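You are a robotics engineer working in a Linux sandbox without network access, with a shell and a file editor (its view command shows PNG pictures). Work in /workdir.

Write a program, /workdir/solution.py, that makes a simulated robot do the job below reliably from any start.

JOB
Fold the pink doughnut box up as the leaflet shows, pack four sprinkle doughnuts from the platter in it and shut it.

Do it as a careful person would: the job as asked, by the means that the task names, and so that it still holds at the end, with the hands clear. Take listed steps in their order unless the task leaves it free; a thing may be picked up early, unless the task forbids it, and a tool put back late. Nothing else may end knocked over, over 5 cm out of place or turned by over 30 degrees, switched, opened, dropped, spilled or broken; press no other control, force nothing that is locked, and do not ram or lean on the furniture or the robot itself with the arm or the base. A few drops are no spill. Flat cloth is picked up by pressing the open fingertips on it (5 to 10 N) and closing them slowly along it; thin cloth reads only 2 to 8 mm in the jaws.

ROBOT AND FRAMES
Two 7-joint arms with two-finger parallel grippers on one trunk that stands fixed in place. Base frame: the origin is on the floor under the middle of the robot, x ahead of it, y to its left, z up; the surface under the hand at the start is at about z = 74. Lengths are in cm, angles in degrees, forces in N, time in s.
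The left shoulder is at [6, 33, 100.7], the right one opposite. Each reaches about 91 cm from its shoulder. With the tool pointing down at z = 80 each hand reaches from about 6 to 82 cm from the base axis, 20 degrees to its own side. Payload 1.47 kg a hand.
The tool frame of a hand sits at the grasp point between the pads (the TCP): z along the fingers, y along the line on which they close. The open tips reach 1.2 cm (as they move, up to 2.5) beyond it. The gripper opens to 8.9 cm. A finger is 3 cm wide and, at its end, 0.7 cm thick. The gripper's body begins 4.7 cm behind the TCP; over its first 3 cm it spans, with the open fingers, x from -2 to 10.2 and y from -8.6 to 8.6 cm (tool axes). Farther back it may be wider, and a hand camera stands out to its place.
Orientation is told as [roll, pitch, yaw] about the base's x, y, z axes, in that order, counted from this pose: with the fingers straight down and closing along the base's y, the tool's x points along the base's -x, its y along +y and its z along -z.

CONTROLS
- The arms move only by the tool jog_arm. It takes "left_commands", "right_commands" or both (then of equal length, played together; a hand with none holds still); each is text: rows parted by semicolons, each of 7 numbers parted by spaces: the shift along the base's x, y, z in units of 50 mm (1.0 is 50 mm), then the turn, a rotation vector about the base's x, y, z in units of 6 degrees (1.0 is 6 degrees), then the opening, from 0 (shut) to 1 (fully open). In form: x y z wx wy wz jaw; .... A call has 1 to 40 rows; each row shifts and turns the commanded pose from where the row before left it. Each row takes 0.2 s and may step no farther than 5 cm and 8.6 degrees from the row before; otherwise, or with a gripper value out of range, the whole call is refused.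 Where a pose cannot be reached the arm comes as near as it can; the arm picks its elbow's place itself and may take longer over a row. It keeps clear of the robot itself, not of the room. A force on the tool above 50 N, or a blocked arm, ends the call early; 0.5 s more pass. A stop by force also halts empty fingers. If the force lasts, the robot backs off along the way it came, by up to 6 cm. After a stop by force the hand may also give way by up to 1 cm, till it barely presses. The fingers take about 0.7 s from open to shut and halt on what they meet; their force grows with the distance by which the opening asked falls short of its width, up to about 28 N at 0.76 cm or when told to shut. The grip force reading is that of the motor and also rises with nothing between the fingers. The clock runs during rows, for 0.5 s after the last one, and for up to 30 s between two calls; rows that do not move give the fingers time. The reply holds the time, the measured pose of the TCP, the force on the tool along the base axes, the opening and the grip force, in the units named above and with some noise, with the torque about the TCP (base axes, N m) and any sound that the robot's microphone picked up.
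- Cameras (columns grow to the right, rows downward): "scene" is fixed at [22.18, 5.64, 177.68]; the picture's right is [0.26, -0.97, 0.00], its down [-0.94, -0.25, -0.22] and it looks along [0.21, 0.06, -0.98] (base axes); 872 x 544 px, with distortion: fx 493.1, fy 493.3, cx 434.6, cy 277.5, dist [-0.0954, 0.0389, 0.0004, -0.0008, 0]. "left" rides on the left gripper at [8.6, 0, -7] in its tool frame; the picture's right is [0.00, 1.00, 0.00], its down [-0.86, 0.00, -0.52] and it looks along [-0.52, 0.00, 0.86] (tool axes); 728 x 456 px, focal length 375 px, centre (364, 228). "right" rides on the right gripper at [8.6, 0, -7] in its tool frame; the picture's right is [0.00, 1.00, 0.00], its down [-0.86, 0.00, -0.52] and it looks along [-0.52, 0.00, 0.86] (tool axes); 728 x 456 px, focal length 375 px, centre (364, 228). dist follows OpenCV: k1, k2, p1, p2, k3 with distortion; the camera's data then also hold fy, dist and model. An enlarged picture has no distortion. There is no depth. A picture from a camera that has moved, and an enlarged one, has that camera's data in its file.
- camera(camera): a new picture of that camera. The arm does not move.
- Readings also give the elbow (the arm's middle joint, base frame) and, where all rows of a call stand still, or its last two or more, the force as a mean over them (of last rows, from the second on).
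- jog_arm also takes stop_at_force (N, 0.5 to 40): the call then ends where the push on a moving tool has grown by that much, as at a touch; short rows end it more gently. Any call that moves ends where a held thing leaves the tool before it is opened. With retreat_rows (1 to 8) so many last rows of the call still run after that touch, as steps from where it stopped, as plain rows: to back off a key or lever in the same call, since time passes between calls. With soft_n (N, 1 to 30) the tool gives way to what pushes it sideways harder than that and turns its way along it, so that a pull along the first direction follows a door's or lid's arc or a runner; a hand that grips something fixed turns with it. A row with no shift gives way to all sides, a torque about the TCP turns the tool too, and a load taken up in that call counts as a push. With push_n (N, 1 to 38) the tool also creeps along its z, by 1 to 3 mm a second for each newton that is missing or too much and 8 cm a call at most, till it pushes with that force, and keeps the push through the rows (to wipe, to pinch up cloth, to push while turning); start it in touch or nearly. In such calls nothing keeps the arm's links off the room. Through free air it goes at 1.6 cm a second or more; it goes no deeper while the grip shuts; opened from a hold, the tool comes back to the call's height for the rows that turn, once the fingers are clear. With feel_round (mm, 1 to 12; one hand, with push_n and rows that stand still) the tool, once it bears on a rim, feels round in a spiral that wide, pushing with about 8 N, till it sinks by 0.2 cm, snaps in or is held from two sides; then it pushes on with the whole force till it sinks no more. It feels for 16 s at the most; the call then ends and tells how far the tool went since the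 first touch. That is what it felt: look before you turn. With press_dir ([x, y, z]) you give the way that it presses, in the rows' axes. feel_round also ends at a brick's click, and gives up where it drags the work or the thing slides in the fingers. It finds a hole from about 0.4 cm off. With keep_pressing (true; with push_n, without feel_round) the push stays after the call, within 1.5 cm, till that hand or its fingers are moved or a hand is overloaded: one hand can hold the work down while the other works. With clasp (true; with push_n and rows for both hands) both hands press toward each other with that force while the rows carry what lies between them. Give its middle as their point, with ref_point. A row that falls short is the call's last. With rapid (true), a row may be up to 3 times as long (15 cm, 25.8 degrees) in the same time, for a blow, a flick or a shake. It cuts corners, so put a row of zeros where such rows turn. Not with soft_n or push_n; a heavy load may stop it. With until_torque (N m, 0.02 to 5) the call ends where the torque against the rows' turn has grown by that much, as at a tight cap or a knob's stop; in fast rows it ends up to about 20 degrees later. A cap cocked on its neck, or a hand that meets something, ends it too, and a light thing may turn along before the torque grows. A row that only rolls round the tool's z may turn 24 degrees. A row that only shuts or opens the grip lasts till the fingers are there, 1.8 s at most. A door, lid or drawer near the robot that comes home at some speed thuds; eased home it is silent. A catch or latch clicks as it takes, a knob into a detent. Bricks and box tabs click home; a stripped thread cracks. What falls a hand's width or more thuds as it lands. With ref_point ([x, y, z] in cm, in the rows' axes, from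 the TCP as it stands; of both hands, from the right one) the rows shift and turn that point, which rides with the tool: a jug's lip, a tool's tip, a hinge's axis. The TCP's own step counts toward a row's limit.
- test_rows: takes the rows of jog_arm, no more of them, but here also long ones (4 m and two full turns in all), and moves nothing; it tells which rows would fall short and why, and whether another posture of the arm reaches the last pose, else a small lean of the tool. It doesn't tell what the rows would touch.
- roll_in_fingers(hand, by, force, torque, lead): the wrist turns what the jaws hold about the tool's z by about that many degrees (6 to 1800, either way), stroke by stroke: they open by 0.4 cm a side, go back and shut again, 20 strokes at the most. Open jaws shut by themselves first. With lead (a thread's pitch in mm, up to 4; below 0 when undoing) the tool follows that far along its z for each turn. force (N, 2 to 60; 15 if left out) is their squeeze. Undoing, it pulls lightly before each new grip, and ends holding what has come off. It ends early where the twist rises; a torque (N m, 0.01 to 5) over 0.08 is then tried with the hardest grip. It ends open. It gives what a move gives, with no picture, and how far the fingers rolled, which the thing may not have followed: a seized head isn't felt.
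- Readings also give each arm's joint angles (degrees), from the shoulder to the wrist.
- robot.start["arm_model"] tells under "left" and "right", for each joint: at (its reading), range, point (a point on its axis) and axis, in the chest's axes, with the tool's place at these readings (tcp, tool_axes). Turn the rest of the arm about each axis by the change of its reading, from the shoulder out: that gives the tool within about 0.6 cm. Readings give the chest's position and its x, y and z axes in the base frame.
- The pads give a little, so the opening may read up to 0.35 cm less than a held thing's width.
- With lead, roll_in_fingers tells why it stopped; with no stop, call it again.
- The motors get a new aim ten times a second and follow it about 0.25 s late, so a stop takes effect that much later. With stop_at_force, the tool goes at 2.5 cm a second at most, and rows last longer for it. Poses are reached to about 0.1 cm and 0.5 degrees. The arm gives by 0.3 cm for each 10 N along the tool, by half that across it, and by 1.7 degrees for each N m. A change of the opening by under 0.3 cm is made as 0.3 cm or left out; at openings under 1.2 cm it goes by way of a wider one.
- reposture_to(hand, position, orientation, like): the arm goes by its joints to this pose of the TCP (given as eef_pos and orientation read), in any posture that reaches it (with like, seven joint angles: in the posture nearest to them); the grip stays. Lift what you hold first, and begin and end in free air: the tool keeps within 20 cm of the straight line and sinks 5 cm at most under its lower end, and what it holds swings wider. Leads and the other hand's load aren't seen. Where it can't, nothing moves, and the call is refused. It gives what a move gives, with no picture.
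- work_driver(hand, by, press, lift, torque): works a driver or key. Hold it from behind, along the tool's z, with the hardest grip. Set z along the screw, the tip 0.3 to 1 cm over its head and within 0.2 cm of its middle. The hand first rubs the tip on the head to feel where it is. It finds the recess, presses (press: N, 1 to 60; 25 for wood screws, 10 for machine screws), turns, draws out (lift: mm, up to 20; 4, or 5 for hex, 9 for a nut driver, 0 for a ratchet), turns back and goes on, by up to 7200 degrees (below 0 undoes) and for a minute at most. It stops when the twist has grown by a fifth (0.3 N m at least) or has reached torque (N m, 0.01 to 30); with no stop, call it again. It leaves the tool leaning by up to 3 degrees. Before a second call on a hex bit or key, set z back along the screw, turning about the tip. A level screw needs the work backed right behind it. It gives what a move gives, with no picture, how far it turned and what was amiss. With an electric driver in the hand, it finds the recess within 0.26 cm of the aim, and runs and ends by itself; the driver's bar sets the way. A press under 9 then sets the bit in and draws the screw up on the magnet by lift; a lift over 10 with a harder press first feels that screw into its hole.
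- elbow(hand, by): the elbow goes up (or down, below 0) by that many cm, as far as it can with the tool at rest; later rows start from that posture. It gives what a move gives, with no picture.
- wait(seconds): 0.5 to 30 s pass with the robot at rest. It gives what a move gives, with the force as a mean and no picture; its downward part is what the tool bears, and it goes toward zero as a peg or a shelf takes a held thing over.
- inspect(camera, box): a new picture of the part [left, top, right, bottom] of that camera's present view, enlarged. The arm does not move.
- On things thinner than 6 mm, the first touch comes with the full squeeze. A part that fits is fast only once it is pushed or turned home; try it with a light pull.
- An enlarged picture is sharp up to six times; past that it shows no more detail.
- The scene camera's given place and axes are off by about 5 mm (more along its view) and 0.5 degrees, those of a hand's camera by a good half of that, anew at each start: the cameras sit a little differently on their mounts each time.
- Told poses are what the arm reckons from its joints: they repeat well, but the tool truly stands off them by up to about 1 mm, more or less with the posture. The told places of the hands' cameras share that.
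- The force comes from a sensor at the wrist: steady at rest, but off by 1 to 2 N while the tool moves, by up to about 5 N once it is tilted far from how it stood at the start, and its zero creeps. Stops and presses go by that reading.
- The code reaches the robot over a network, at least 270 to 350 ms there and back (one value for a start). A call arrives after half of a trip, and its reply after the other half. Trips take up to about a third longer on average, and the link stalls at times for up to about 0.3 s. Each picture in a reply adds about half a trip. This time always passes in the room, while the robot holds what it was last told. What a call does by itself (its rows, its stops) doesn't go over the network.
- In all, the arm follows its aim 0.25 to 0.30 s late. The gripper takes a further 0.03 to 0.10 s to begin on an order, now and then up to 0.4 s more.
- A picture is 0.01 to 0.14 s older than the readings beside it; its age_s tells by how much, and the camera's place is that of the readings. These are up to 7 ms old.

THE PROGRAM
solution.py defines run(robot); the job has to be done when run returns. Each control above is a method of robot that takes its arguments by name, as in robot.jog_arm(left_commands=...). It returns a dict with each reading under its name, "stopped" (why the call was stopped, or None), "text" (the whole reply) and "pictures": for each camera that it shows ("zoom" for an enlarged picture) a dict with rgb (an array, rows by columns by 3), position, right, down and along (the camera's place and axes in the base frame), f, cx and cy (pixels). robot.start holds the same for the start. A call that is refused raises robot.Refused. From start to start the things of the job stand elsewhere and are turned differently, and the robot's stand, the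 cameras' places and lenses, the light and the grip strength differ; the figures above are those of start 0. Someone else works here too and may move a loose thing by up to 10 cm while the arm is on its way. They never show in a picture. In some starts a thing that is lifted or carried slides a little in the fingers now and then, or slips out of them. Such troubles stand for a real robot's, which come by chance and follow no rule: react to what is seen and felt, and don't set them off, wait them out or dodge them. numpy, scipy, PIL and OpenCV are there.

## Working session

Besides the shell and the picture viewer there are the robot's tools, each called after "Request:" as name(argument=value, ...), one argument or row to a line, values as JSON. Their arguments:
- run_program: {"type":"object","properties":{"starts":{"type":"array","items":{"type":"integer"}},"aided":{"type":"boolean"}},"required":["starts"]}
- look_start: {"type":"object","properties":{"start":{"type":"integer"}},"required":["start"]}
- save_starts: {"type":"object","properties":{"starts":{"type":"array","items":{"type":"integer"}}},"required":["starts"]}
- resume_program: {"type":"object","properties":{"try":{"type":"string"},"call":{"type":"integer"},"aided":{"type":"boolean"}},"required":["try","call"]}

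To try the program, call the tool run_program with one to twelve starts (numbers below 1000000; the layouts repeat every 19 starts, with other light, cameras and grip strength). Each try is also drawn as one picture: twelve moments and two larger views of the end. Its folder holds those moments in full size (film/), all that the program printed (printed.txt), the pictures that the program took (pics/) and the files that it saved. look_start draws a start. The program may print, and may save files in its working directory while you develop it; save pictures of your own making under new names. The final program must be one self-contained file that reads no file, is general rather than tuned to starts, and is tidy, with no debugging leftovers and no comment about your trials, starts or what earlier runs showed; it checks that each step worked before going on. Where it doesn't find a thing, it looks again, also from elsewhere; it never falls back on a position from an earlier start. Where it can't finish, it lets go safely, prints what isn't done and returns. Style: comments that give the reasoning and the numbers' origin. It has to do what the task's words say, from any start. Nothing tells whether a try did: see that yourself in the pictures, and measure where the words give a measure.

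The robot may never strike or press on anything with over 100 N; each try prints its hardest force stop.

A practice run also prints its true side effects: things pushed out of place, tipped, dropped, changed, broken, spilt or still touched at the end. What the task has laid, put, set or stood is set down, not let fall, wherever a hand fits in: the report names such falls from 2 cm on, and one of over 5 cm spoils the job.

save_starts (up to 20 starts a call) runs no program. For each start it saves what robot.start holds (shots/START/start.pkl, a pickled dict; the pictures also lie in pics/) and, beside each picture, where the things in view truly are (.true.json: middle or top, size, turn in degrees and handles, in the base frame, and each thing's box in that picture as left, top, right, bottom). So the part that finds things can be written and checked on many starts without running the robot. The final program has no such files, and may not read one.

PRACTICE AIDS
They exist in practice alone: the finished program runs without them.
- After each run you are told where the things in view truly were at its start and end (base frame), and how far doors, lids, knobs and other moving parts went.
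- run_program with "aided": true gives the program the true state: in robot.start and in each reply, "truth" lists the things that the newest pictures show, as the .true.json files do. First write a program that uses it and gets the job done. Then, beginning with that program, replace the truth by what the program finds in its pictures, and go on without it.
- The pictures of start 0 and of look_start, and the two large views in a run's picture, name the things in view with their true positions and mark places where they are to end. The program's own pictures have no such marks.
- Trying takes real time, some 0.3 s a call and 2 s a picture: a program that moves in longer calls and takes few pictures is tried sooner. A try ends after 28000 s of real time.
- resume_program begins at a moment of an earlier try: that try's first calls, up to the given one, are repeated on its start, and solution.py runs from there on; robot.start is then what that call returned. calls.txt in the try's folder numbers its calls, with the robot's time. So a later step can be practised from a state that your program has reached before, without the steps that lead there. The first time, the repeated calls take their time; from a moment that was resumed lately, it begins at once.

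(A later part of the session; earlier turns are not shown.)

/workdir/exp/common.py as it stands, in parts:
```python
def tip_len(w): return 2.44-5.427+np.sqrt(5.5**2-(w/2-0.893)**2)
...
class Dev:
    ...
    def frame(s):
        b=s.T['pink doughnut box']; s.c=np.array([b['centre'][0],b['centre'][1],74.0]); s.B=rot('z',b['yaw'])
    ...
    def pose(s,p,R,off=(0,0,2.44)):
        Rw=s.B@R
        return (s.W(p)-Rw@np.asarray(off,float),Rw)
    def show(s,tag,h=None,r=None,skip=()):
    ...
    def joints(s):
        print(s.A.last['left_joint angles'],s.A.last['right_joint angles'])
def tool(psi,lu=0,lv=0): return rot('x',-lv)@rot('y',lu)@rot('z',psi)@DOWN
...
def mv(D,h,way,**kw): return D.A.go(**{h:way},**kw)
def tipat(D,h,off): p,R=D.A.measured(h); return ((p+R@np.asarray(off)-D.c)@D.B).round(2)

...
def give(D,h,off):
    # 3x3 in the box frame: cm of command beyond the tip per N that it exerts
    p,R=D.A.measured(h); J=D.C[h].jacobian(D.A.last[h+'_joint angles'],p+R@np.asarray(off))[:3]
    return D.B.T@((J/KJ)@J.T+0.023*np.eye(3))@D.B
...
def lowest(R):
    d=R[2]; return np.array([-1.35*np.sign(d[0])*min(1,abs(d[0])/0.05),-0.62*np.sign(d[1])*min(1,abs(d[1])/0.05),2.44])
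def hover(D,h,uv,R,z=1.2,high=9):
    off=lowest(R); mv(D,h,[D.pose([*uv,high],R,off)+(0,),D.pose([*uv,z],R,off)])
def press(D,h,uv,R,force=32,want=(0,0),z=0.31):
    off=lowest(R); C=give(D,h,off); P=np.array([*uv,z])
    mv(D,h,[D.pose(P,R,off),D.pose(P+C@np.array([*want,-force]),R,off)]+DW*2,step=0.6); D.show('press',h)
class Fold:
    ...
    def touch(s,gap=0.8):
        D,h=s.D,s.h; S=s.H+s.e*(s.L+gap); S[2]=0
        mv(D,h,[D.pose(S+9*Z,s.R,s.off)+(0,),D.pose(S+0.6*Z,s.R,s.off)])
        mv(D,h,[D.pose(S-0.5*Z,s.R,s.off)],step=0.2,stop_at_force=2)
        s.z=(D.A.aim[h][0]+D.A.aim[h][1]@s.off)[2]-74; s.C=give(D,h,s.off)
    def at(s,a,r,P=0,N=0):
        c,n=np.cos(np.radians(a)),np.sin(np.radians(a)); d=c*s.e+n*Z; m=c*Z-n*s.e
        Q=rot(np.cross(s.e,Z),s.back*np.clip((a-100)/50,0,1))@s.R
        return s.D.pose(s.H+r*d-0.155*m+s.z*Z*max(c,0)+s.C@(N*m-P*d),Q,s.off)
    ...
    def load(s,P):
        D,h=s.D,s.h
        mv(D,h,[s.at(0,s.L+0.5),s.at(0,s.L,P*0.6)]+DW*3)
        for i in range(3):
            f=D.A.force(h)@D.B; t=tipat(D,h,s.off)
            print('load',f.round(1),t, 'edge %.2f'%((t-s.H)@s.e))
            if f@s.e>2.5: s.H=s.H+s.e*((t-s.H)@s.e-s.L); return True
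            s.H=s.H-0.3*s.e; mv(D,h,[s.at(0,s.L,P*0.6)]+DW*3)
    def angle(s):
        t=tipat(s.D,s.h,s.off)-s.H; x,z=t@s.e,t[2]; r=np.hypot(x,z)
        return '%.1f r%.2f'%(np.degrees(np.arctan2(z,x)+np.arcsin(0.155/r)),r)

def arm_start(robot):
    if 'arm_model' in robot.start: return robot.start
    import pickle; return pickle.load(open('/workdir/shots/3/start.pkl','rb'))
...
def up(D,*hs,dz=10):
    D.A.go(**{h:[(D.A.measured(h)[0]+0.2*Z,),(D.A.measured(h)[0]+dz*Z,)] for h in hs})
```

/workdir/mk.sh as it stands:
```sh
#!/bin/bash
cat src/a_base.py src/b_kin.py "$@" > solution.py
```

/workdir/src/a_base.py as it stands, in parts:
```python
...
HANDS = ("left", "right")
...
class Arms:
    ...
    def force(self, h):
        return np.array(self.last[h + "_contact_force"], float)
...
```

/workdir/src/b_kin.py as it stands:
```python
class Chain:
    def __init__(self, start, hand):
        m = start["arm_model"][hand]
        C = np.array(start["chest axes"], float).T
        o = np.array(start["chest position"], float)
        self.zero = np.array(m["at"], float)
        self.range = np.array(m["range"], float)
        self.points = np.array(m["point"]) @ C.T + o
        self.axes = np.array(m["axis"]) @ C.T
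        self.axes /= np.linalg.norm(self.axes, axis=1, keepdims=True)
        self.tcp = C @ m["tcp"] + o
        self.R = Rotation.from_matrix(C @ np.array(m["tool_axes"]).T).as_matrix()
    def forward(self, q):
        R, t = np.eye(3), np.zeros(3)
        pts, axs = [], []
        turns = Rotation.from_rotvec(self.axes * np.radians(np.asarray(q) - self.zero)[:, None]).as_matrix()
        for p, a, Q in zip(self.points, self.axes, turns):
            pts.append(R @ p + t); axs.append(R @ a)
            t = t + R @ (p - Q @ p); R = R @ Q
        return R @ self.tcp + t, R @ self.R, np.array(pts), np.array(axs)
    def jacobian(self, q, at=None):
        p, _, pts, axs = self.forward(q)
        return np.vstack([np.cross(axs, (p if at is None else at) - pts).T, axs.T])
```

Request:
resume_program(
  try="036_start3",
  call=112,
  aided=true,
)

```text
start 3: the program ran to its end; ended at 274 s after 13 calls; force stops 0; side effects: doughnut box is still touched; doughnut box front is still touched; doughnut box inner is still touched; picture: runs/037_start3/film.png
truly, at the start (base frame, cm): pink doughnut box middle [44.5, 15.9, 74.1], turned 9.0 degrees; sprinkle doughnut middle [40.2, -16.9, 75.7], turned -81.0 degrees; pink doughnut box inside top [44.5, 16.1, 74.3], turned 9.0 degrees; sprinkle doughnut middle [50.7, -20.0, 75.7], turned -11.0 degrees; sprinkle doughnut middle [43.9, -23.6, 75.7], turned 59.0 degrees; sprinkle doughnut middle [47.1, -13.1, 75.7], turned -151.0 degrees; pink doughnut box front wall middle [46.2, 5.3, 74.1], turned to -0.0 degrees (shut 90.0, open 0.0); pink doughnut box wall top middle [46.7, 2.5, 74.1], turned to -0.0 degrees (shut 90.0, open 0.0); pink doughnut box left side middle [34.5, 14.3, 74.1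], turned to -0.0 degrees (shut 90.0, open 0.0); pink doughnut box right side middle [54.6, 17.5, 74.1], turned to -0.0 degrees (shut 90.0, open 0.0); pink doughnut box left front ear middle [36.1, 3.7, 74.1], turned to -0.0 degrees (shut 90.0, open 0.0); pink doughnut box right front ear middle [56.3, 6.9, 74.1], turned to -0.0 degrees (shut 90.0, open 0.0); pink doughnut box inner wall middle [47.1, -0.3, 74.1], turned to 0.0 degrees (shut 90.0, open 0.0); platter middle [45.5, -18.4, 74.9], turned -151.0 degrees; pink doughnut box back wall middle [42.9, 26.5, 74.1], turned to -0.0 degrees (shut 90.0, open 0.0); pink doughnut box left back ear middle [32.8, 24.9, 74.1], turned to 0.0 degrees (shut 90.0, open 0.0)
truly, at the end (base frame, cm): pink doughnut box middle [44.1, 15.6, 74.7], turned 9.0 degrees; sprinkle doughnut middle [40.2, -16.9, 75.7], turned -81.0 degrees; pink doughnut box inside top [44.0, 15.7, 74.8], turned 9.0 degrees; sprinkle doughnut middle [50.7, -20.0, 75.7], turned -11.0 degrees; sprinkle doughnut middle [43.9, -23.6, 75.7], turned 59.0 degrees; sprinkle doughnut middle [47.1, -13.1, 75.7], turned -151.0 degrees; pink doughnut box inner wall middle [45.2, 8.4, 77.9], turned to 108.2 degrees (shut 90.0, open 0.0); pink doughnut box front wall middle [45.3, 7.7, 77.7], turned to 89.8 degrees (shut 90.0, open 0.0); pink doughnut box wall top middle [45.2, 8.1, 80.4], turned to 69.7 degrees (shut 90.0, open 0.0); pink doughnut box left back ear middle [38.0, 23.2, 76.6], turned to 79.1 degrees (shut 90.0, open 0.0); pink doughnut box right back ear middle [47.6, 24.8, 76.7], turned to 77.3 degrees (shut 90.0, open 0.0); pink doughnut box back wall middle [42.4, 26.2, 74.1], turned to 3.5 degrees (shut 90.0, open 0.0); pink doughnut box left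 side middle [36.5, 14.6, 77.2], turned to 90.9 degrees (shut 90.0, open 0.0); pink doughnut box right side middle [51.6, 16.9, 77.2], turned to 90.2 degrees (shut 90.0, open 0.0); pink doughnut box lid middle [40.9, 36.2, 74.1], turned to -0.0 degrees (shut 90.0, open 0.0); pink doughnut box left lid wing middle [31.8, 35.2, 74.2], turned to 0.1 degrees (shut 90.0, open 0.0)
truly, parts that move: pink doughnut box front wall turns from 90 (shut) to 0 (open) degrees: -0 at the start, -0 to 90.6 on the way, 89.8 at the end; pink doughnut box wall top turns from 90 (shut) to 0 (open) degrees: -0 at the start, -0 to 98 on the way, 69.7 at the end; pink doughnut box left side turns from 90 (shut) to 0 (open) degrees: -0 at the start, -0 to 91 on the way, 90.9 at the end; pink doughnut box right side turns from 90 (shut) to 0 (open) degrees: -0 at the start, -0 to 92 on the way, 90.2 at the end; pink doughnut box left front ear turns from 90 (shut) to 0 (open) degrees: -0 at the start, -0 to 92.1 on the way, 89.6 at the end; pink doughnut box right front ear turns from 90 (shut) to 0 (open) degrees: -0 at the start, -0 to 91.8 on the way, 89.6 at the end; pink doughnut box inner wall turns from 90 (shut) to 0 (open) degrees: 0 at the start, 0 to 108.2 on the way, 108.2 at the end; pink doughnut box back wall turns from 90 (shut) to 0 (open) degrees: -0 at the start, -0 to 3.5 on the way, 3.5 at the end
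a r tcp[-1.05 -4.51  9.29] F[-2.8 -6.7  3.8] w0.00 box[0.  0.  0.1] y9 t0 IW10 WT61 LBE79 RBE77 FW91 LFE92 LS91 RS89 RFE92 
open r tcp[-1.15 -6.49  9.2 ] F[ 1.8 -0.2  2.1] w4.56 box[0.  0.  0.1] y9 t0 IW9 WT63 
(-8.6, 4.5, 5.5) g0 r tcp[-1.01 -6.51  8.03] F[-0.5 -4.3  7.7] w4.56 box[0.  0.  0.1] y9 t0 IW10 WT77 FW90 
(-8.4, 4.4, 4) g1 r tcp[-1.2  -6.15  6.21] F[-1.6 -0.4  2.4] w4.32 box[0.  0.  0.1] y9 t0 WT98 IW14 FW90 RS90 
(-8.35, 4.2, 2.5) g1 r tcp[-1.02 -6.23  4.83] F[-0.7  0.   3.1] w4.20 box[0.  0.  0.1] y9 t0 IW31 LFE92 
(-8.35, 3.7, 1.3) g1 r tcp[-1.11 -6.46  3.66] F[0.4 0.4 1.3] w3.83 box[-0.  -0.1  0.1] y9 t0 IW45 RFE91 stopped in row 4 (right hand): the held thing left the tool; the commanded pose is now the measured one
(-8.35, 3.2, 0.7) g1 r tcp[-1.   -6.65  3.15] F[0.6 1.2 1.6] w3.20 box[0.1 0.1 0.1] y9 t0 IW56 LFE91 RFE90 stopped in row 4 (right hand): the held thing left the tool; the commanded pose is now the measured one
(-8.35, 2.7, 0.9) g4 r tcp[-0.98 -6.95  3.35] F[-0.1  0.9 -0.7] w2.60 box[0.1 0.1 0.2] y9 t1 IW62 FW89 WT97 LFE90 RFE90 BW0 
(-8.35, 2.2, 1.2) g10 r tcp[-0.97 -7.24  3.72] F[-0.5  1.  -0.4] w2.48 box[ 0.2 -0.2  0.4] y9 t2 IW67 WT94 BW2 
(-8.35, 1.7, 1.5) g15 r tcp[-1.   -7.41  3.97] F[ 0.7  1.7 -0.8] w2.12 box[ 0.2 -0.2  0.5] y9 t3 IW82 WT84 BW3 
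(-8.35, 1.3, 1.8) g12 r tcp[-1.04 -7.68  4.23] F[ 0.7  2.6 -1.6] w1.60 box[ 0.1 -0.2  0.6] y9 t3 IW98 WT74 BW3 
(-8.35, 0.9, 1.9) g9 r tcp[-1.05 -7.92  4.3 ] F[ 0.1  1.3 -3.2] w1.12 box[ 0.2 -0.2  0.6] y9 t4 IW108 FW90 WT70
```

```bash
cd /workdir && tail -1 runs/037_start3/calls.txt
cat > exp/e19.py <<'EOF'
def run(robot):
    D=Dev(robot); A=D.A
    D.c[:2]+=D.B[:2,:2]@[-0.1,0.1]
    R=tool(-180); U=-1
    def si(vi,w,z): return D.pose([U,vi-w/2,z],R,(0,0,tip_len(w)))+(w/8.88,)
    def st(vo,w,z): return si(vo+w,w,z)
    A.jaw['right']=0.9/8.88
    for a in ((-8.2,0.5,1.9),(-8.2,0.5,0.9),(-8.0,0.1,0.9),(-8.0,0.1,0.5),(-8.35,1.25,0.5),(-8.2,0.6,0.5),(-8.8,2.0,0.8),(-9.8,4,0.8)):
        mv(D,'right',[st(*a)]+DW*4,step=0.7); D.show('%s g%.0f'%(a,A.last['right_finger_force']),'right')
    robot.camera(camera='right')
EOF
./mk.sh exp/common.py exp/e19.py
```

```text
125 273.8 s camera
```

Request:
resume_program(
  try="037_start3",
  call=124,
  aided=true,
)

```text
start 3: the program ran to its end; ended at 291 s after 9 calls; force stops 0; side effects: doughnut box is still touched; picture: runs/038_start3/film.png
truly, at the start (base frame, cm): pink doughnut box middle [44.5, 15.9, 74.1], turned 9.0 degrees; sprinkle doughnut middle [40.2, -16.9, 75.7], turned -81.0 degrees; pink doughnut box inside top [44.5, 16.1, 74.3], turned 9.0 degrees; sprinkle doughnut middle [50.7, -20.0, 75.7], turned -11.0 degrees; sprinkle doughnut middle [43.9, -23.6, 75.7], turned 59.0 degrees; sprinkle doughnut middle [47.1, -13.1, 75.7], turned -151.0 degrees; pink doughnut box front wall middle [46.2, 5.3, 74.1], turned to -0.0 degrees (shut 90.0, open 0.0); pink doughnut box wall top middle [46.7, 2.5, 74.1], turned to -0.0 degrees (shut 90.0, open 0.0); pink doughnut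 box left side middle [34.5, 14.3, 74.1], turned to -0.0 degrees (shut 90.0, open 0.0); pink doughnut box right side middle [54.6, 17.5, 74.1], turned to -0.0 degrees (shut 90.0, open 0.0); pink doughnut box left front ear middle [36.1, 3.7, 74.1], turned to -0.0 degrees (shut 90.0, open 0.0); pink doughnut box right front ear middle [56.3, 6.9, 74.1], turned to -0.0 degrees (shut 90.0, open 0.0); pink doughnut box inner wall middle [47.1, -0.3, 74.1], turned to 0.0 degrees (shut 90.0, open 0.0); platter middle [45.5, -18.4, 74.9], turned -151.0 degrees; pink doughnut box back wall middle [42.9, 26.5, 74.1], turned to -0.0 degrees (shut 90.0, open 0.0); pink doughnut box left back ear middle [32.8, 24.9, 74.1], turned to 0.0 degrees (shut 90.0, open 0.0)
truly, at the end (base frame, cm): pink doughnut box middle [44.1, 15.7, 74.1], turned 9.0 degrees; sprinkle doughnut middle [40.2, -16.9, 75.7], turned -81.0 degrees; pink doughnut box inside top [44.0, 15.8, 74.3], turned 9.0 degrees; sprinkle doughnut middle [50.7, -20.0, 75.7], turned -11.0 degrees; sprinkle doughnut middle [43.9, -23.6, 75.7], turned 59.0 degrees; sprinkle doughnut middle [47.1, -13.1, 75.7], turned -151.0 degrees; pink doughnut box inner wall middle [45.3, 8.3, 76.9], turned to 101.7 degrees (shut 90.0, open 0.0); pink doughnut box front wall middle [45.4, 7.6, 76.7], turned to 89.6 degrees (shut 90.0, open 0.0); pink doughnut box wall top middle [45.3, 7.9, 79.3], turned to 77.3 degrees (shut 90.0, open 0.0); pink doughnut box left front ear middle [40.7, 7.2, 76.7], turned to 89.6 degrees (shut 90.0, open 0.0); pink doughnut box right front ear middle [50.0, 8.7, 76.7], turned to 89.6 degrees (shut 90.0, open 0.0); pink doughnut box left back ear middle [38.0, 23.1, 76.7], turned to 79.1 degrees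 (shut 90.0, open 0.0); pink doughnut box right back ear middle [47.5, 24.8, 76.7], turned to 77.3 degrees (shut 90.0, open 0.0); pink doughnut box back wall middle [42.3, 26.2, 74.1], turned to -0.0 degrees (shut 90.0, open 0.0); pink doughnut box left side middle [36.5, 14.4, 76.7], turned to 90.9 degrees (shut 90.0, open 0.0); pink doughnut box right side middle [51.6, 16.9, 76.7], turned to 90.2 degrees (shut 90.0, open 0.0)
truly, parts that move: pink doughnut box front wall turns from 90 (shut) to 0 (open) degrees: -0 at the start, -0 to 90.6 on the way, 89.6 at the end; pink doughnut box wall top turns from 90 (shut) to 0 (open) degrees: -0 at the start, -0 to 98 on the way, 77.3 at the end; pink doughnut box left side turns from 90 (shut) to 0 (open) degrees: -0 at the start, -0 to 91 on the way, 90.9 at the end; pink doughnut box right side turns from 90 (shut) to 0 (open) degrees: -0 at the start, -0 to 90.3 on the way, 90.2 at the end; pink doughnut box left front ear turns from 90 (shut) to 0 (open) degrees: -0 at the start, -0 to 92.1 on the way, 89.6 at the end; pink doughnut box right front ear turns from 90 (shut) to 0 (open) degrees: -0 at the start, -0 to 91.8 on the way, 89.6 at the end; pink doughnut box inner wall turns from 90 (shut) to 0 (open) degrees: 0 at the start, 0 to 109.5 on the way, 101.7 at the end; pink doughnut box back wall turns from 90 (shut) to 0 (open) degrees: -0 at the start, -0 to 3.7 on the way, -0 at the end
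(-8.2, 0.5, 1.9) g10 r tcp[-1.02 -7.86  4.34] F[ 0.5  2.5 -3.9] w1.12 box[ 0.1 -0.2  0.7] y9 t4 IW108 FW90 WT70 LFE90 RFE90 LBE79 RBE77 BW4 LS91 RS90 
(-8.2, 0.5, 0.9) g15 r tcp[-0.99 -8.04  3.42] F[ 0.1 -0.9 -1.2] w0.92 box[ 0.1 -0.2  0.2] y9 t0 IW110 WT71 BW0 
(-8.0, 0.1, 0.9) g14 r tcp[-1.   -8.    3.43] F[ 0.1 -0.5 -1.4] w0.92 box[ 0.1 -0.1  0.2] y9 t0  
(-8.0, 0.1, 0.5) g14 r tcp[-0.93 -7.95  3.32] F[-2.1 -1.7  4.9] w0.92 box[ 0.2 -0.1  0.2] y9 t0 IW109 WT71 
(-8.35, 1.25, 0.5) g0 r tcp[-1.   -7.73  3.1 ] F[ 0.2 -0.7  0.3] w1.27 box[ 0.1 -0.   0.1] y9 t0 IW103 WT76 
(-8.2, 0.6, 0.5) g17 r tcp[-1.05 -7.86  3.07] F[-0.2  0.7  0.1] w0.92 box[ 0.1 -0.   0.2] y9 t0 WT77 
(-8.8, 2.0, 0.8) g0 r tcp[-1.11 -7.79  3.37] F[ 0.3 -0.2  0. ] w1.96 box[ 0.1 -0.   0.1] y9 t0 IW102 
(-9.8, 4, 0.8) g0 r tcp[-1.11 -7.78  3.28] F[ 0.3 -0.2 -0.1] w4.04 box[ 0.1 -0.   0.1] y9 t0
```

```bash
cd /workdir && tail -1 runs/038_start3/calls.txt
cat > exp/e20.py <<'EOF'
def run(robot):
    D=Dev(robot); A=D.A
    R=tool(-180); h='right'
    up(D,h,dz=7); mv(D,h,[D.pose([0,-7.7,7],R)+(0,)]+DW*3)
    C=give(D,h,TIP)
    for f in (3,6,10,15,20,26,32):
        mv(D,h,[D.pose(np.array([0,-7.7,5.5])+C@[0,0,-f],R)]+DW*2,step=0.5); D.show('f%d %s'%(f,tipat(D,h,TIP)),h)
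    print(A.last['text'][-300:])
    up(D,h,dz=5); D.show('up',h)
    robot.camera(camera='right')
EOF
./mk.sh exp/common.py exp/e20.py
```

```text
133 290.7 s camera
```

Request:
resume_program(
  try="038_start3",
  call=132,
  aided=true,
)

```text
start 3: the program ran to its end; ended at 307 s after 11 calls; force stops 0; side effects: doughnut box is still touched; picture: runs/039_start3/film.png
truly, at the start (base frame, cm): pink doughnut box middle [44.5, 15.9, 74.1], turned 9.0 degrees; sprinkle doughnut middle [40.2, -16.9, 75.7], turned -81.0 degrees; pink doughnut box inside top [44.5, 16.1, 74.3], turned 9.0 degrees; sprinkle doughnut middle [50.7, -20.0, 75.7], turned -11.0 degrees; sprinkle doughnut middle [43.9, -23.6, 75.7], turned 59.0 degrees; sprinkle doughnut middle [47.1, -13.1, 75.7], turned -151.0 degrees; pink doughnut box front wall middle [46.2, 5.3, 74.1], turned to -0.0 degrees (shut 90.0, open 0.0); pink doughnut box wall top middle [46.7, 2.5, 74.1], turned to -0.0 degrees (shut 90.0, open 0.0); pink doughnut box left side middle [34.5, 14.3, 74.1], turned to -0.0 degrees (shut 90.0, open 0.0); pink doughnut box right side middle [54.6, 17.5, 74.1], turned to -0.0 degrees (shut 90.0, open 0.0); pink doughnut box left front ear middle [36.1, 3.7, 74.1], turned to -0.0 degrees (shut 90.0, open 0.0); pink doughnut box right front ear middle [56.3, 6.9, 74.1], turned to -0.0 degrees (shut 90.0, open 0.0); pink doughnut box inner wall middle [47.1, -0.3, 74.1], turned to 0.0 degrees (shut 90.0, open 0.0); platter middle [45.5, -18.4, 74.9], turned -151.0 degrees; pink doughnut box back wall middle [42.9, 26.5, 74.1], turned to -0.0 degrees (shut 90.0, open 0.0); pink doughnut box left back ear middle [32.8, 24.9, 74.1], turned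 to 0.0 degrees (shut 90.0, open 0.0)
truly, at the end (base frame, cm): pink doughnut box middle [44.0, 15.6, 74.1], turned 9.0 degrees; sprinkle doughnut middle [40.2, -16.9, 75.7], turned -81.0 degrees; pink doughnut box inside top [44.0, 15.7, 74.3], turned 9.0 degrees; sprinkle doughnut middle [50.7, -20.0, 75.7], turned -11.0 degrees; sprinkle doughnut middle [43.9, -23.6, 75.7], turned 59.0 degrees; sprinkle doughnut middle [47.1, -13.1, 75.7], turned -151.0 degrees; pink doughnut box left back ear middle [38.0, 23.1, 76.7], turned to 79.1 degrees (shut 90.0, open 0.0); pink doughnut box right back ear middle [47.5, 24.7, 76.7], turned to 77.3 degrees (shut 90.0, open 0.0); pink doughnut box wall top middle [45.2, 7.8, 79.2], turned to 92.5 degrees (shut 90.0, open 0.0); pink doughnut box back wall middle [42.3, 26.2, 74.1], turned to 0.0 degrees (shut 90.0, open 0.0); pink doughnut box left side middle [36.5, 14.4, 76.7], turned to 90.9 degrees (shut 90.0, open 0.0); pink doughnut box right side middle [51.6, 16.8, 76.7], turned to 90.1 degrees (shut 90.0, open 0.0); pink doughnut box front wall middle [45.3, 7.5, 76.7], turned to 89.5 degrees (shut 90.0, open 0.0); pink doughnut box inner wall middle [45.2, 8.2, 76.7], turned to 86.7 degrees (shut 90.0, open 0.0); pink doughnut box right front ear middle [49.9, 8.6, 76.7], turned to 89.6 degrees (shut 90.0, open 0.0); pink doughnut box lid middle [40.7, 36.2, 74.1], turned to -0.0 degrees (shut 90.0, open 0.0)
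truly, parts that move: pink doughnut box front wall turns from 90 (shut) to 0 (open) degrees: -0 at the start, -0 to 90 on the way, 89.5 at the end; pink doughnut box wall top turns from 90 (shut) to 0 (open) degrees: -0 at the start, -0 to 92.5 on the way, 92.5 at the end; pink doughnut box left side turns from 90 (shut) to 0 (open) degrees: -0 at the start, -0 to 90.9 on the way, 90.9 at the end; pink doughnut box right side turns from 90 (shut) to 0 (open) degrees: -0 at the start, -0 to 90.2 on the way, 90.1 at the end; pink doughnut box left front ear turns from 90 (shut) to 0 (open) degrees: -0 at the start, -0 to -0 on the way, -0 at the end; pink doughnut box right front ear turns from 90 (shut) to 0 (open) degrees: -0 at the start, -0 to 89.6 on the way, 89.6 at the end; pink doughnut box inner wall turns from 90 (shut) to 0 (open) degrees: 0 at the start, 0 to 109.5 on the way, 86.7 at the end; pink doughnut box back wall turns from 90 (shut) to 0 (open) degrees: -0 at the start, -0 to 3.7 on the way, 0 at the end
f3 [-0.04 -7.73  5.47] r tcp[-0.04 -7.74  7.91] F[0.6 0.4 2.6] w0.00 box[0.  0.  0.1] y9 t0 WT81 IW98 FW90 LBE79 RBE77 RFE90 LS91 RS90 heard: click, click
f6 [-0.04 -7.72  5.45] r tcp[-0.04 -7.74  7.89] F[-0.9  0.2  6.7] w0.00 box[0.  0.  0.1] y9 t0  
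f10 [-0.04 -7.73  5.45] r tcp[-0.04 -7.75  7.89] F[-0.8  0.   9.7] w0.00 box[0.  0.  0.1] y9 t0  
f15 [-0.04 -7.73  5.44] r tcp[-0.05 -7.76  7.88] F[ 1.2  1.2 13.5] w0.00 box[0.  0.  0.2] y9 t0  
f20 [-0.03 -7.7   5.41] r tcp[-0.05 -7.74  7.85] F[ 0.9  1.1 17.3] w0.00 box[0.  0.  0.2] y9 t0 WT85 IW94 
f26 [-0.04 -7.7   5.38] r tcp[-0.06 -7.75  7.82] F[ 2.1  2.4 21.2] w0.00 box[0.  0.  0.2] y9 t0 WT88 IW91 
f32 [-0.02 -7.7   5.34] r tcp[-0.05 -7.75  7.78] F[ 0.9  1.7 27.5] w0.00 box[0.  0.  0.2] y9 t0 WT92 IW87 
.0
right_finger_force: 19.4
right_joint angles: [79.2, 34.4, -38.1, 104.0, 27.8, 49.9, 18.7]
right_elbow: [12.91, -14.01, 122.5]
right joints allow a turn about the tool's z of: [170.0, -250.0]
chest position: [-0.05, 0.0, 100.7]
chest axes: [[1.0, 0.0, 0.0004], [0.0, 1.0, 0.0], [-0.0004, 0.0, 1.0]]
up r tcp[-0.04 -7.78 12.69] F[-0.3 -0.1 -0.3] w0.00 box[-0.1 -0.1  0.1] y9 t0
```

```bash
cd /workdir
tail -2 runs/039_start3/calls.txt; python3 -c "
from PIL import Image; print(Image.open('v/lay.png').size)"
```

```text
142 306.4 s jog_arm
143 306.8 s camera
(1768, 1530)
```

View /workdir/v/lay.png

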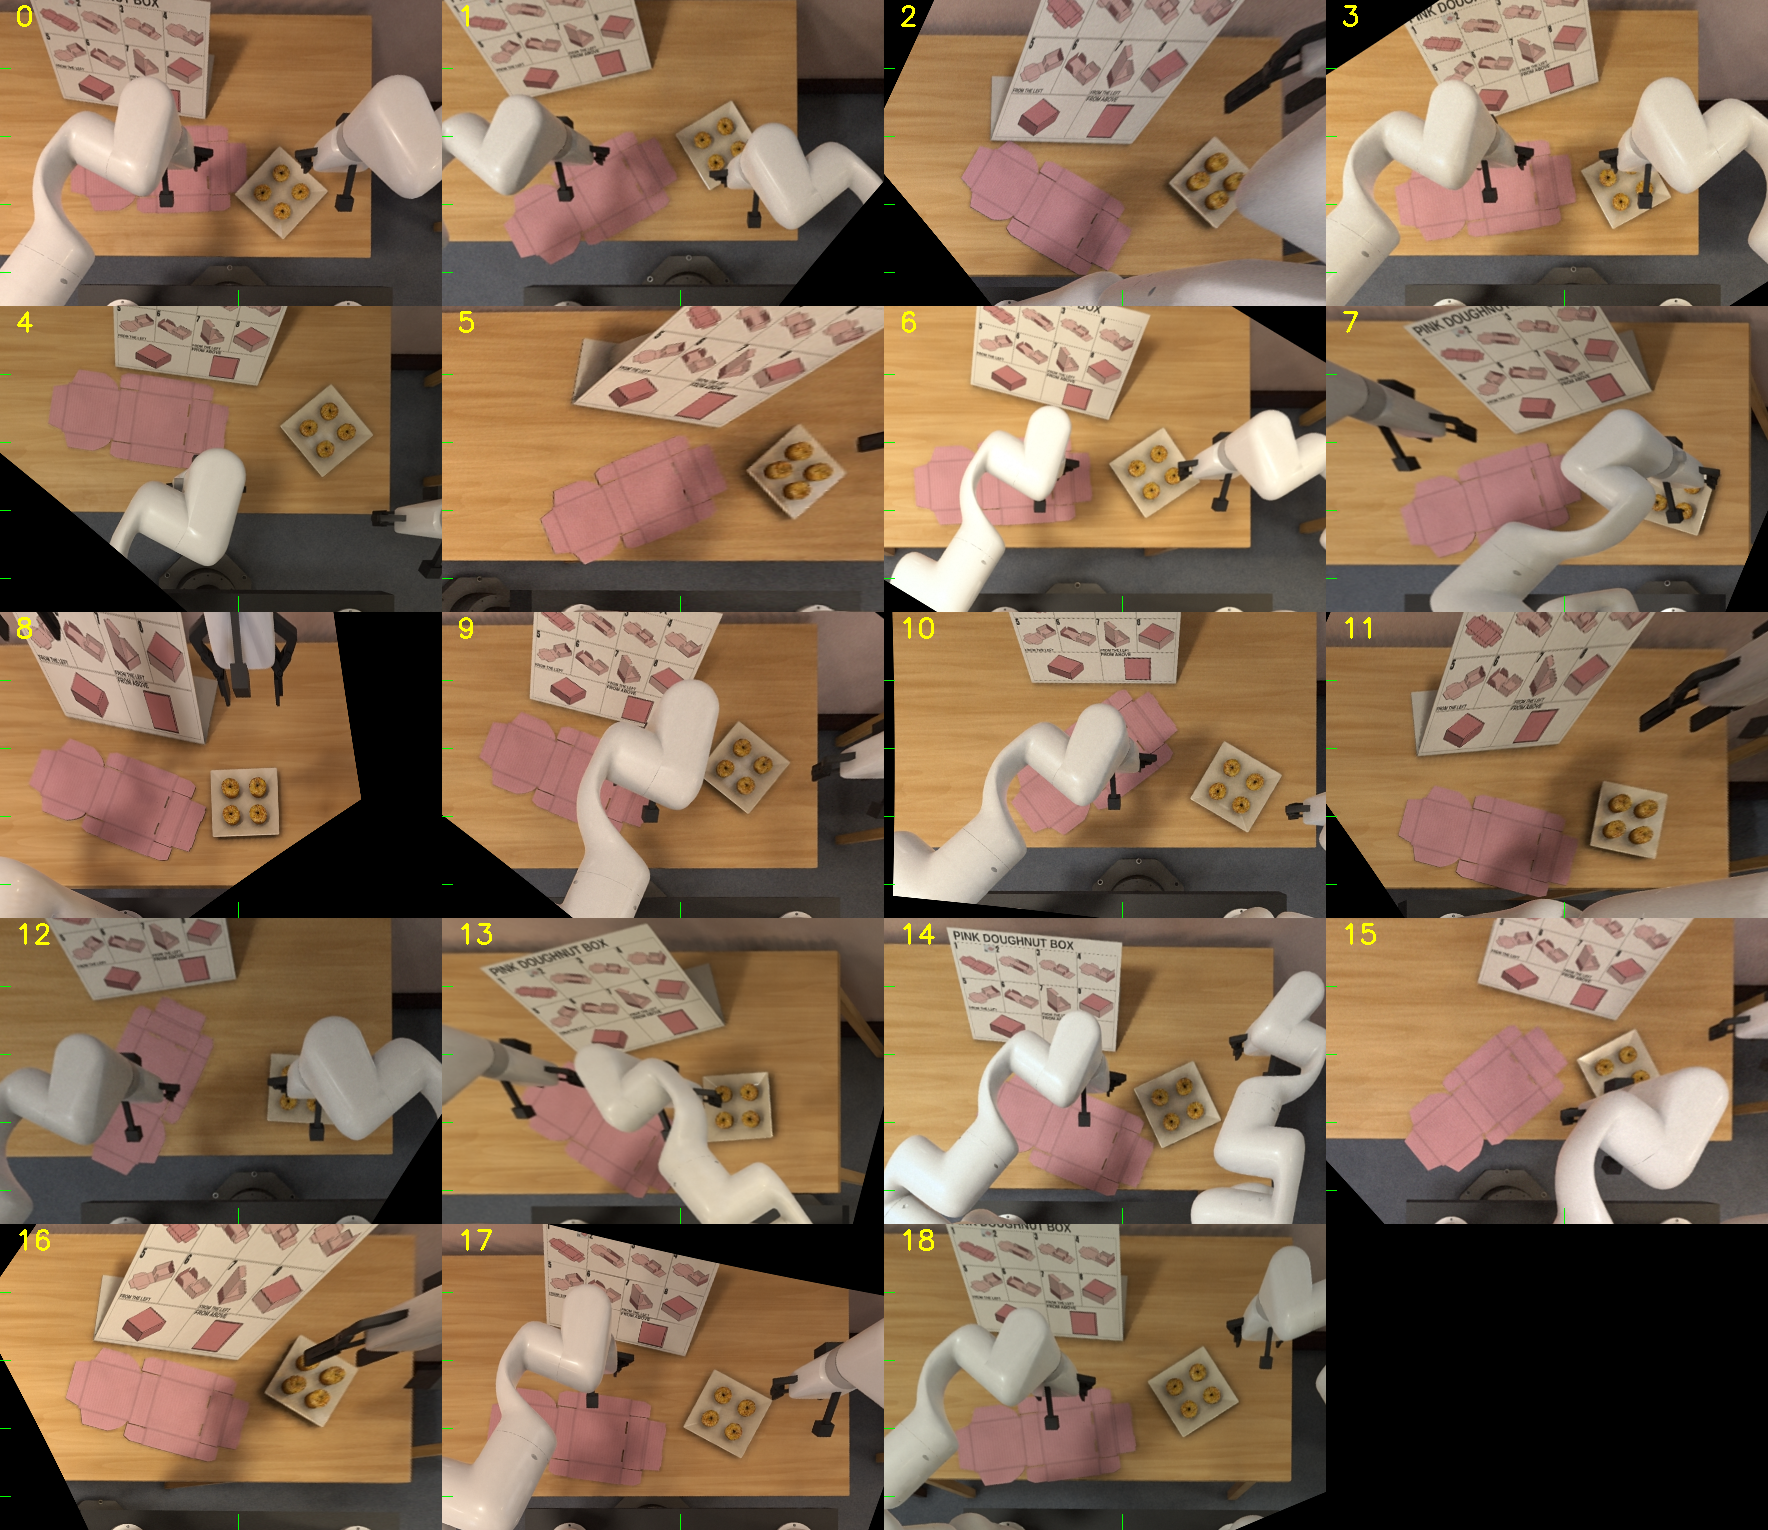

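```bash
cd /workdir && cat >> exp/common.py <<'EOF'

def raise_flap(D,F,top,P=15,M=22,n=3):
    h=F.h; L=F.L; A=D.A
    for i in range(n):
        F.load(P)
        mv(D,h,[F.at(0,L,P*.8)]+[F.at(np.degrees(z/L),L,P*.8,min(M/L,1.2*np.degrees(z/L)/L)) for z in (.15,.3,.5,.8,1.1)]+DW)
        D.show('pre '+F.angle(),h)
        a=np.degrees(1.1/L)
        mv(D,h,[F.at(a,L+0.7),F.at(0,L+0.7),F.at(0,L),F.at(0,L,P)]+DW*2)
        mv(D,h,[F.at(np.degrees(z),L,P,min(M/L,1.2*np.degrees(z)/L)) for z in np.r_[.15/L,np.arange(.35/L,0.5,.3/L)]]+DW*2)
        D.show('lift '+F.angle(),h)
        if (A.force(h)@D.B)@F.e>3: break
        mv(D,h,[F.at(28,L+1.5),F.at(0,L+0.8)])
    way=[]
    for a in list(np.arange(40,top,10))+[top]:
        k=np.clip((a-30)/40,0,1); way.append(F.at(a,L-0.7*k,P*(1-k),M/L))
    mv(D,h,way+DW*2); D.show('top '+F.angle(),h)
    mv(D,h,[F.at(a,L-0.7) for a in range(int(top),60,-15)]); D.show('off')
EOF
cat > exp/e21.py <<'EOF'
def run(robot):
    D=Dev(robot); A=D.A
    mv(D,'right',[D.pose([0,-20,16],tool(-90))])
    RH=tool(270,0,15); off=lowest(RH)
    press(D,'left',(0,4),RH,6)
    mv(D,'left',[(A.aim['left'][0]+D.B@[0,-8.5,0],)]+DW,step=1); D.show('drag','left')
    up(D,'left'); D.frame()
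    for s in (1,-1):
        RH=tool(-20 if s>0 else -160,-8*s,-25)
        F=Fold(D,'left',(7.28*s,21),(s,0),4.25,tool(270,0,15))
        mv(D,'left',[D.pose([12*s,30,14],F.R)+(0,)])
        mv(D,'right',[D.pose([-3*s,8,14],RH)+(0,)]); hover(D,'right',(-2.5*s,21),RH)
        F.touch(); press(D,'right',(-2.5*s,21),RH,32,(3*s,0))
        raise_flap(D,F,170); D.joints()
        up(D,'left','right'); D.show('up'); D.frame()
        mv(D,'right',[D.pose([0,0,14],RH)])
    RH=tool(-160,0,-25)
    F=Fold(D,'left',(0,28.55),(0,1),4.3,tool(180,0,0))
    mv(D,'left',[D.pose([0,36,14],F.R)+(0,)])
    hover(D,'right',(0,18),RH); F.touch(); press(D,'right',(0,18),RH,30,(0,3))
    raise_flap(D,F,174); D.joints()
    up(D,'left','right'); D.show('up')
    robot.camera(camera='left')
EOF
./mk.sh exp/common.py exp/e21.py
```

```text
(no output)
```

Request:
resume_program(
  try="039_start3",
  call=142,
  aided=true,
)

```text
start 3: the program ran to its end; ended at 419 s after 45 calls; force stops 1, the hardest at 50 N; side effects: none; picture: runs/040_start3/film.png
truly, at the start (base frame, cm): pink doughnut box middle [44.5, 15.9, 74.1], turned 9.0 degrees; sprinkle doughnut middle [40.2, -16.9, 75.7], turned -81.0 degrees; pink doughnut box inside top [44.5, 16.1, 74.3], turned 9.0 degrees; sprinkle doughnut middle [50.7, -20.0, 75.7], turned -11.0 degrees; sprinkle doughnut middle [43.9, -23.6, 75.7], turned 59.0 degrees; sprinkle doughnut middle [47.1, -13.1, 75.7], turned -151.0 degrees; pink doughnut box front wall middle [46.2, 5.3, 74.1], turned to -0.0 degrees (shut 90.0, open 0.0); pink doughnut box wall top middle [46.7, 2.5, 74.1], turned to -0.0 degrees (shut 90.0, open 0.0); pink doughnut box left side middle [34.5, 14.3, 74.1], turned to -0.0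 degrees (shut 90.0, open 0.0); pink doughnut box right side middle [54.6, 17.5, 74.1], turned to -0.0 degrees (shut 90.0, open 0.0); pink doughnut box left front ear middle [36.1, 3.7, 74.1], turned to -0.0 degrees (shut 90.0, open 0.0); pink doughnut box right front ear middle [56.3, 6.9, 74.1], turned to -0.0 degrees (shut 90.0, open 0.0); pink doughnut box inner wall middle [47.1, -0.3, 74.1], turned to 0.0 degrees (shut 90.0, open 0.0); platter middle [45.5, -18.4, 74.9], turned -151.0 degrees; pink doughnut box back wall middle [42.9, 26.5, 74.1], turned to -0.0 degrees (shut 90.0, open 0.0); pink doughnut box left back ear middle [32.8, 24.9, 74.1], turned to 0.0 degrees (shut 90.0, open 0.0)
truly, at the end (base frame, cm): pink doughnut box middle [45.0, 7.6, 74.2], turned 9.0 degrees; sprinkle doughnut middle [40.2, -16.9, 75.7], turned -81.0 degrees; sprinkle doughnut middle [50.7, -20.0, 75.7], turned -11.0 degrees; sprinkle doughnut middle [43.9, -23.6, 75.7], turned 59.0 degrees; sprinkle doughnut middle [47.1, -13.1, 75.7], turned -151.0 degrees; pink doughnut box right lid wing middle [48.6, 29.7, 76.1], turned to 91.6 degrees (shut 90.0, open 0.0); pink doughnut box lid middle [41.6, 28.2, 74.1], turned to 0.0 degrees (shut 90.0, open 0.0); pink doughnut box lid flap middle [40.4, 35.7, 76.2], turned to 92.7 degrees (shut 90.0, open 0.0); pink doughnut box left lid wing middle [34.5, 27.4, 76.1], turned to 91.5 degrees (shut 90.0, open 0.0); pink doughnut box right back ear middle [48.4, 16.7, 76.7], turned to 77.2 degrees (shut 90.0, open 0.0); pink doughnut box back wall middle [43.3, 18.2, 74.2], turned to -0.0 degrees (shut 90.0, open 0.0); pink doughnut box left back ear middle [38.9, 15.1, 76.7], turned to 79.0 degrees (shut 90.0, open 0.0); pink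 doughnut box right side middle [52.6, 8.8, 76.7], turned to 90.1 degrees (shut 90.0, open 0.0); pink doughnut box left side middle [37.5, 6.3, 76.7], turned to 90.9 degrees (shut 90.0, open 0.0); pink doughnut box wall top middle [46.3, -0.2, 79.2], turned to 92.5 degrees (shut 90.0, open 0.0); pink doughnut box inner wall middle [46.3, 0.2, 76.7], turned to 86.7 degrees (shut 90.0, open 0.0)
truly, parts that move: pink doughnut box front wall turns from 90 (shut) to 0 (open) degrees: -0 at the start, -0 to 89.6 on the way, 89.5 at the end; pink doughnut box wall top turns from 90 (shut) to 0 (open) degrees: -0 at the start, -0 to 92.5 on the way, 92.5 at the end; pink doughnut box left side turns from 90 (shut) to 0 (open) degrees: -0 at the start, -0 to 90.9 on the way, 90.9 at the end; pink doughnut box right side turns from 90 (shut) to 0 (open) degrees: -0 at the start, -0 to 90.2 on the way, 90.1 at the end; pink doughnut box left front ear turns from 90 (shut) to 0 (open) degrees: -0 at the start, -0 to 89.6 on the way, 89.6 at the end; pink doughnut box right front ear turns from 90 (shut) to 0 (open) degrees: -0 at the start, -0 to 89.6 on the way, 89.6 at the end; pink doughnut box inner wall turns from 90 (shut) to 0 (open) degrees: 0 at the start, 0 to 101.7 on the way, 86.7 at the end; pink doughnut box back wall turns from 90 (shut) to 0 (open) degrees: -0 at the start, -0 to -0 on the way, -0 at the end
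press l tcp[0.04 3.43 3.07] F[0.8 0.3 5.5] w0.00 box[-0.  -0.1  0.1] y9 t0 LBE79 RBE77 LS91 RS90 IW87 WT92 FW90 LFE90 RFE90 
drag l tcp[-0.1  -4.96  3.03] F[-1.   4.   8.8] w0.00 box[ 0.2 -7.1  0.1] y9 t0  
press r tcp[-3.37 20.49  2.5 ] F[-1.7  3.4 24.2] w0.00 box[-0.  -0.1  0.2] y9 t0  
load [8.9 0.1 0.3] [11.43 21.02  0.07] edge 4.15
pre 15.9 r4.11 l tcp[11.73 20.26  3.86] F[12.1  0.4 -1.1] w0.00 box[-0.  -0.1  0.2] y9 t0 RW15 
lift 25.7 r3.89 l tcp[11.31 20.31  4.43] F[13.   1.4  0.9] w0.00 box[-0.1 -0.1  0.2] y9 t0 RW23 
top 170.8 r3.76 l tcp[ 4.81 20.28  3.37] F[0.5 0.  4.9] w0.00 box[-0.1 -0.1  0.2] y9 t0 RW172 
off box[-0.1 -0.1  0.2] y9 t0 RW92 
[12.0, 13.2, -12.9, 132.0, 30.5, 37.1, 73.6] [65.8, 46.0, -3.8, 94.2, 39.8, 16.1, -139.7]
up box[-0.1 -0.3  0.2] y9 t0  
press r tcp[ 3.14 20.55  2.53] F[ 4.2  4.2 24.6] w0.00 box[-0.  -0.1  0.2] y9 t0  stops so far: 1, the hardest at 50 N
load [-9.   0.4  0.8] [-11.5   20.96   0.04] edge 4.22
pre 15.2 r4.17 l tcp[-11.88  20.23   3.83] F[-11.1  -1.6  -1.5] w0.00 box[-0.  -0.1  0.2] y9 t0 LW15 stops so far: 1, the hardest at 50 N
lift 26.7 r3.97 l tcp[-11.43  20.23   4.53] F[-11.3   0.7   0.4] w0.00 box[ 0.1 -0.1  0.2] y9 t0 LW25 stops so far: 1, the hardest at 50 N
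top 170.9 r3.61 l tcp[-5.02 20.25  3.34] F[-1.2 -0.6  7.7] w0.00 box[ 0.1 -0.1  0.2] y9 t0 LW172 stops so far: 1, the hardest at 50 N
off box[ 0.1 -0.1  0.2] y9 t0 LW92 stops so far: 1, the hardest at 50 N
[13.6, -20.5, -7.6, 170.7, 25.8, 27.9, 82.5] [63.7, 62.0, -20.8, 63.0, 54.8, 54.2, -7.6]
up box[-0.  -0.3  0.2] y9 t0  stops so far: 1, the hardest at 50 N
press r tcp[ 0.92 17.68  2.72] F[ 3.1  2.3 21.9] w0.00 box[0.  0.  0.2] y9 t0  stops so far: 1, the hardest at 50 N
load [-1.   9.   1.3] [-4.000e-02  3.271e+01  3.000e-02] edge 4.16
pre 16.7 r4.06 l tcp[-2.000e-02  3.296e+01  3.610e+00] F[-0.6 10.3 -0.3] w0.00 box[-0.1 -0.2  0.2] y9 t0 TUCK15 stops so far: 1, the hardest at 50 N
lift 27.3 r4.00 l tcp[-3.000e-02  3.264e+01  4.290e+00] F[-0.3 12.5  2.6] w0.00 box[-0.1 -0.3  0.2] y9 t0 TUCK26 stops so far: 1, the hardest at 50 N
top 171.5 r3.67 l tcp[-0.15 26.05  3.04] F[-3.5  1.2 12.6] w0.00 box[-0.1 -0.3  0.2] y9 t0 TUCK172 stops so far: 1, the hardest at 50 N
off box[-0.1 -0.3  0.2] y9 t0 TUCK93 stops so far: 1, the hardest at 50 N
[17.9, -4.2, -26.8, 153.6, -3.5, 30.2, 3.0] [70.1, 50.1, -21.2, 85.6, 58.3, 38.8, -14.5]
up box[-0.3 -0.4  0.2] y9 t0  stops so far: 1, the hardest at 50 N
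```

```bash
cd /workdir
sed -n 155,168p runs/040_start3/calls.txt; tail -1 runs/040_start3/calls.txt; ls runs/040_start3/film
```

```text
155 338.0 s jog_arm
156 340.8 s jog_arm
157 344.9 s jog_arm
158 347.3 s jog_arm
159 349.2 s jog_arm
160 351.3 s jog_arm
161 353.5 s jog_arm
162 358.9 s jog_arm
163 361.1 s jog_arm
164 363.2 s jog_arm
165 365.1 s jog_arm
166 368.0 s jog_arm
167 369.9 s jog_arm
168 372.2 s jog_arm
187 418.5 s camera
00_288s.png
01_305s.png
02_305s.png
03_322s.png
04_341s.png
05_341s.png
06_359s.png
07_359s.png
08_381s.png
09_402s.png
10_402s.png
11_419s.png
```

View /workdir/runs/040_start3/film.png

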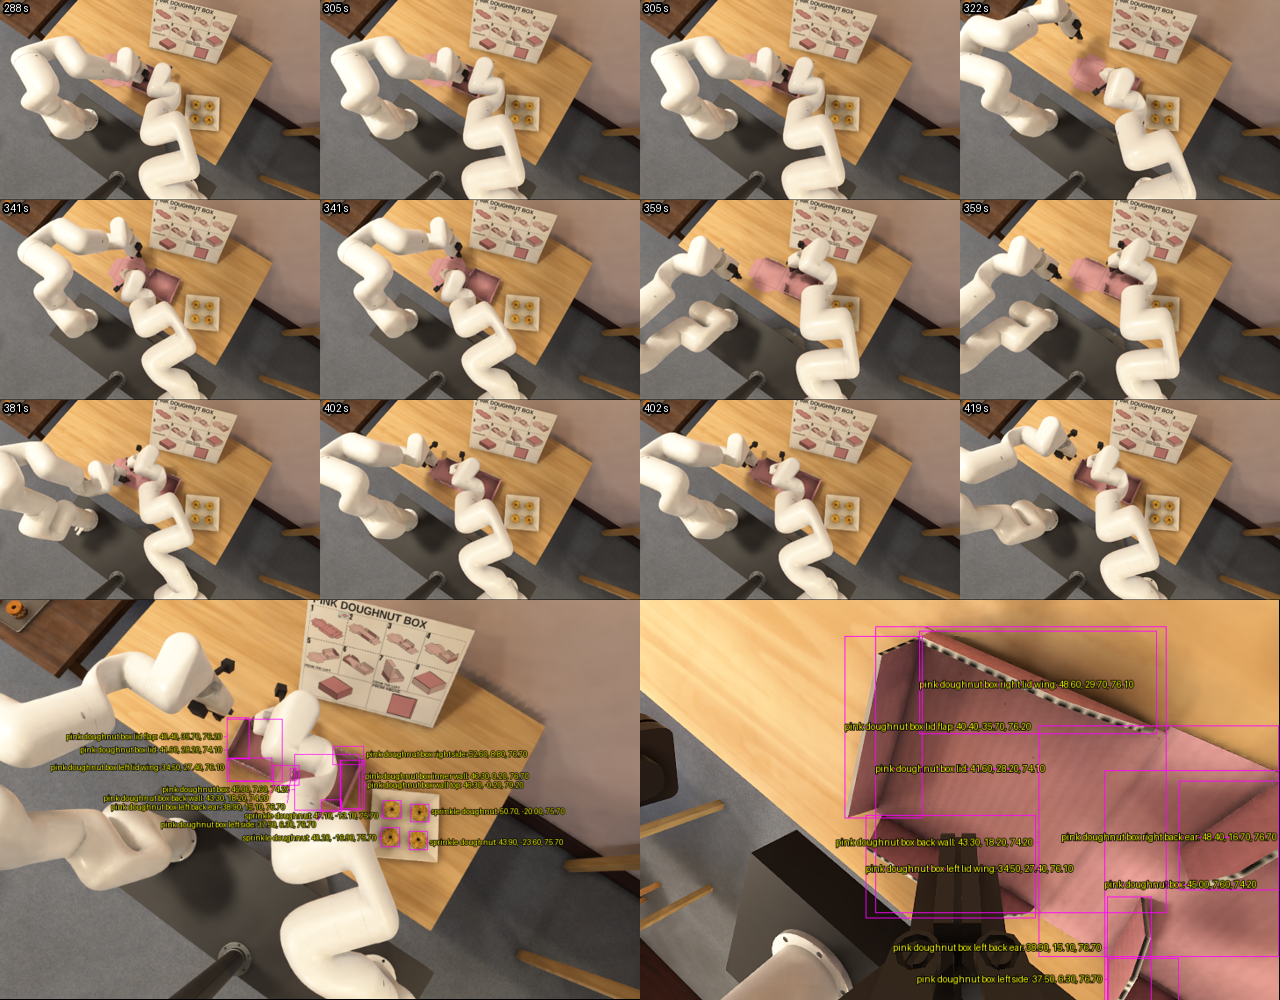

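```bash
cd /workdir && cat > exp/e22.py <<'EOF'
def run(robot):
    D=Dev(robot); A=D.A
    s=-1
    RH=tool(-20 if s>0 else -160,-8*s,-25)
    F=Fold(D,'left',(7.28*s,21),(s,0),4.25,tool(270,0,15))
    print(mv(D,'left',[D.pose([12*s,30,14],F.R)+(0,)])); D.joints()
    print(mv(D,'right',[D.pose([-3*s,8,14],RH)+(0,)])); D.joints()
    off=lowest(RH)
    print(mv(D,'right',[D.pose([2.5,21,9],RH,off)+(0,),D.pose([2.5,21,1.2],RH,off)])); D.joints()
    S=F.H+F.e*(F.L+.8); S[2]=0
    print(mv(D,'left',[D.pose(S+9*Z,F.R,F.off)+(0,),D.pose(S+0.6*Z,F.R,F.off)])); D.joints()
    print(mv(D,'left',[D.pose(S-0.5*Z,F.R,F.off)],step=0.2,stop_at_force=2)); D.joints()
    print(robot.start.keys())
    m=arm_start(robot)['arm_model']
    for h in HANDS: print(h,m[h])
EOF
./mk.sh exp/common.py exp/e22.py
```

```text
(no output)
```

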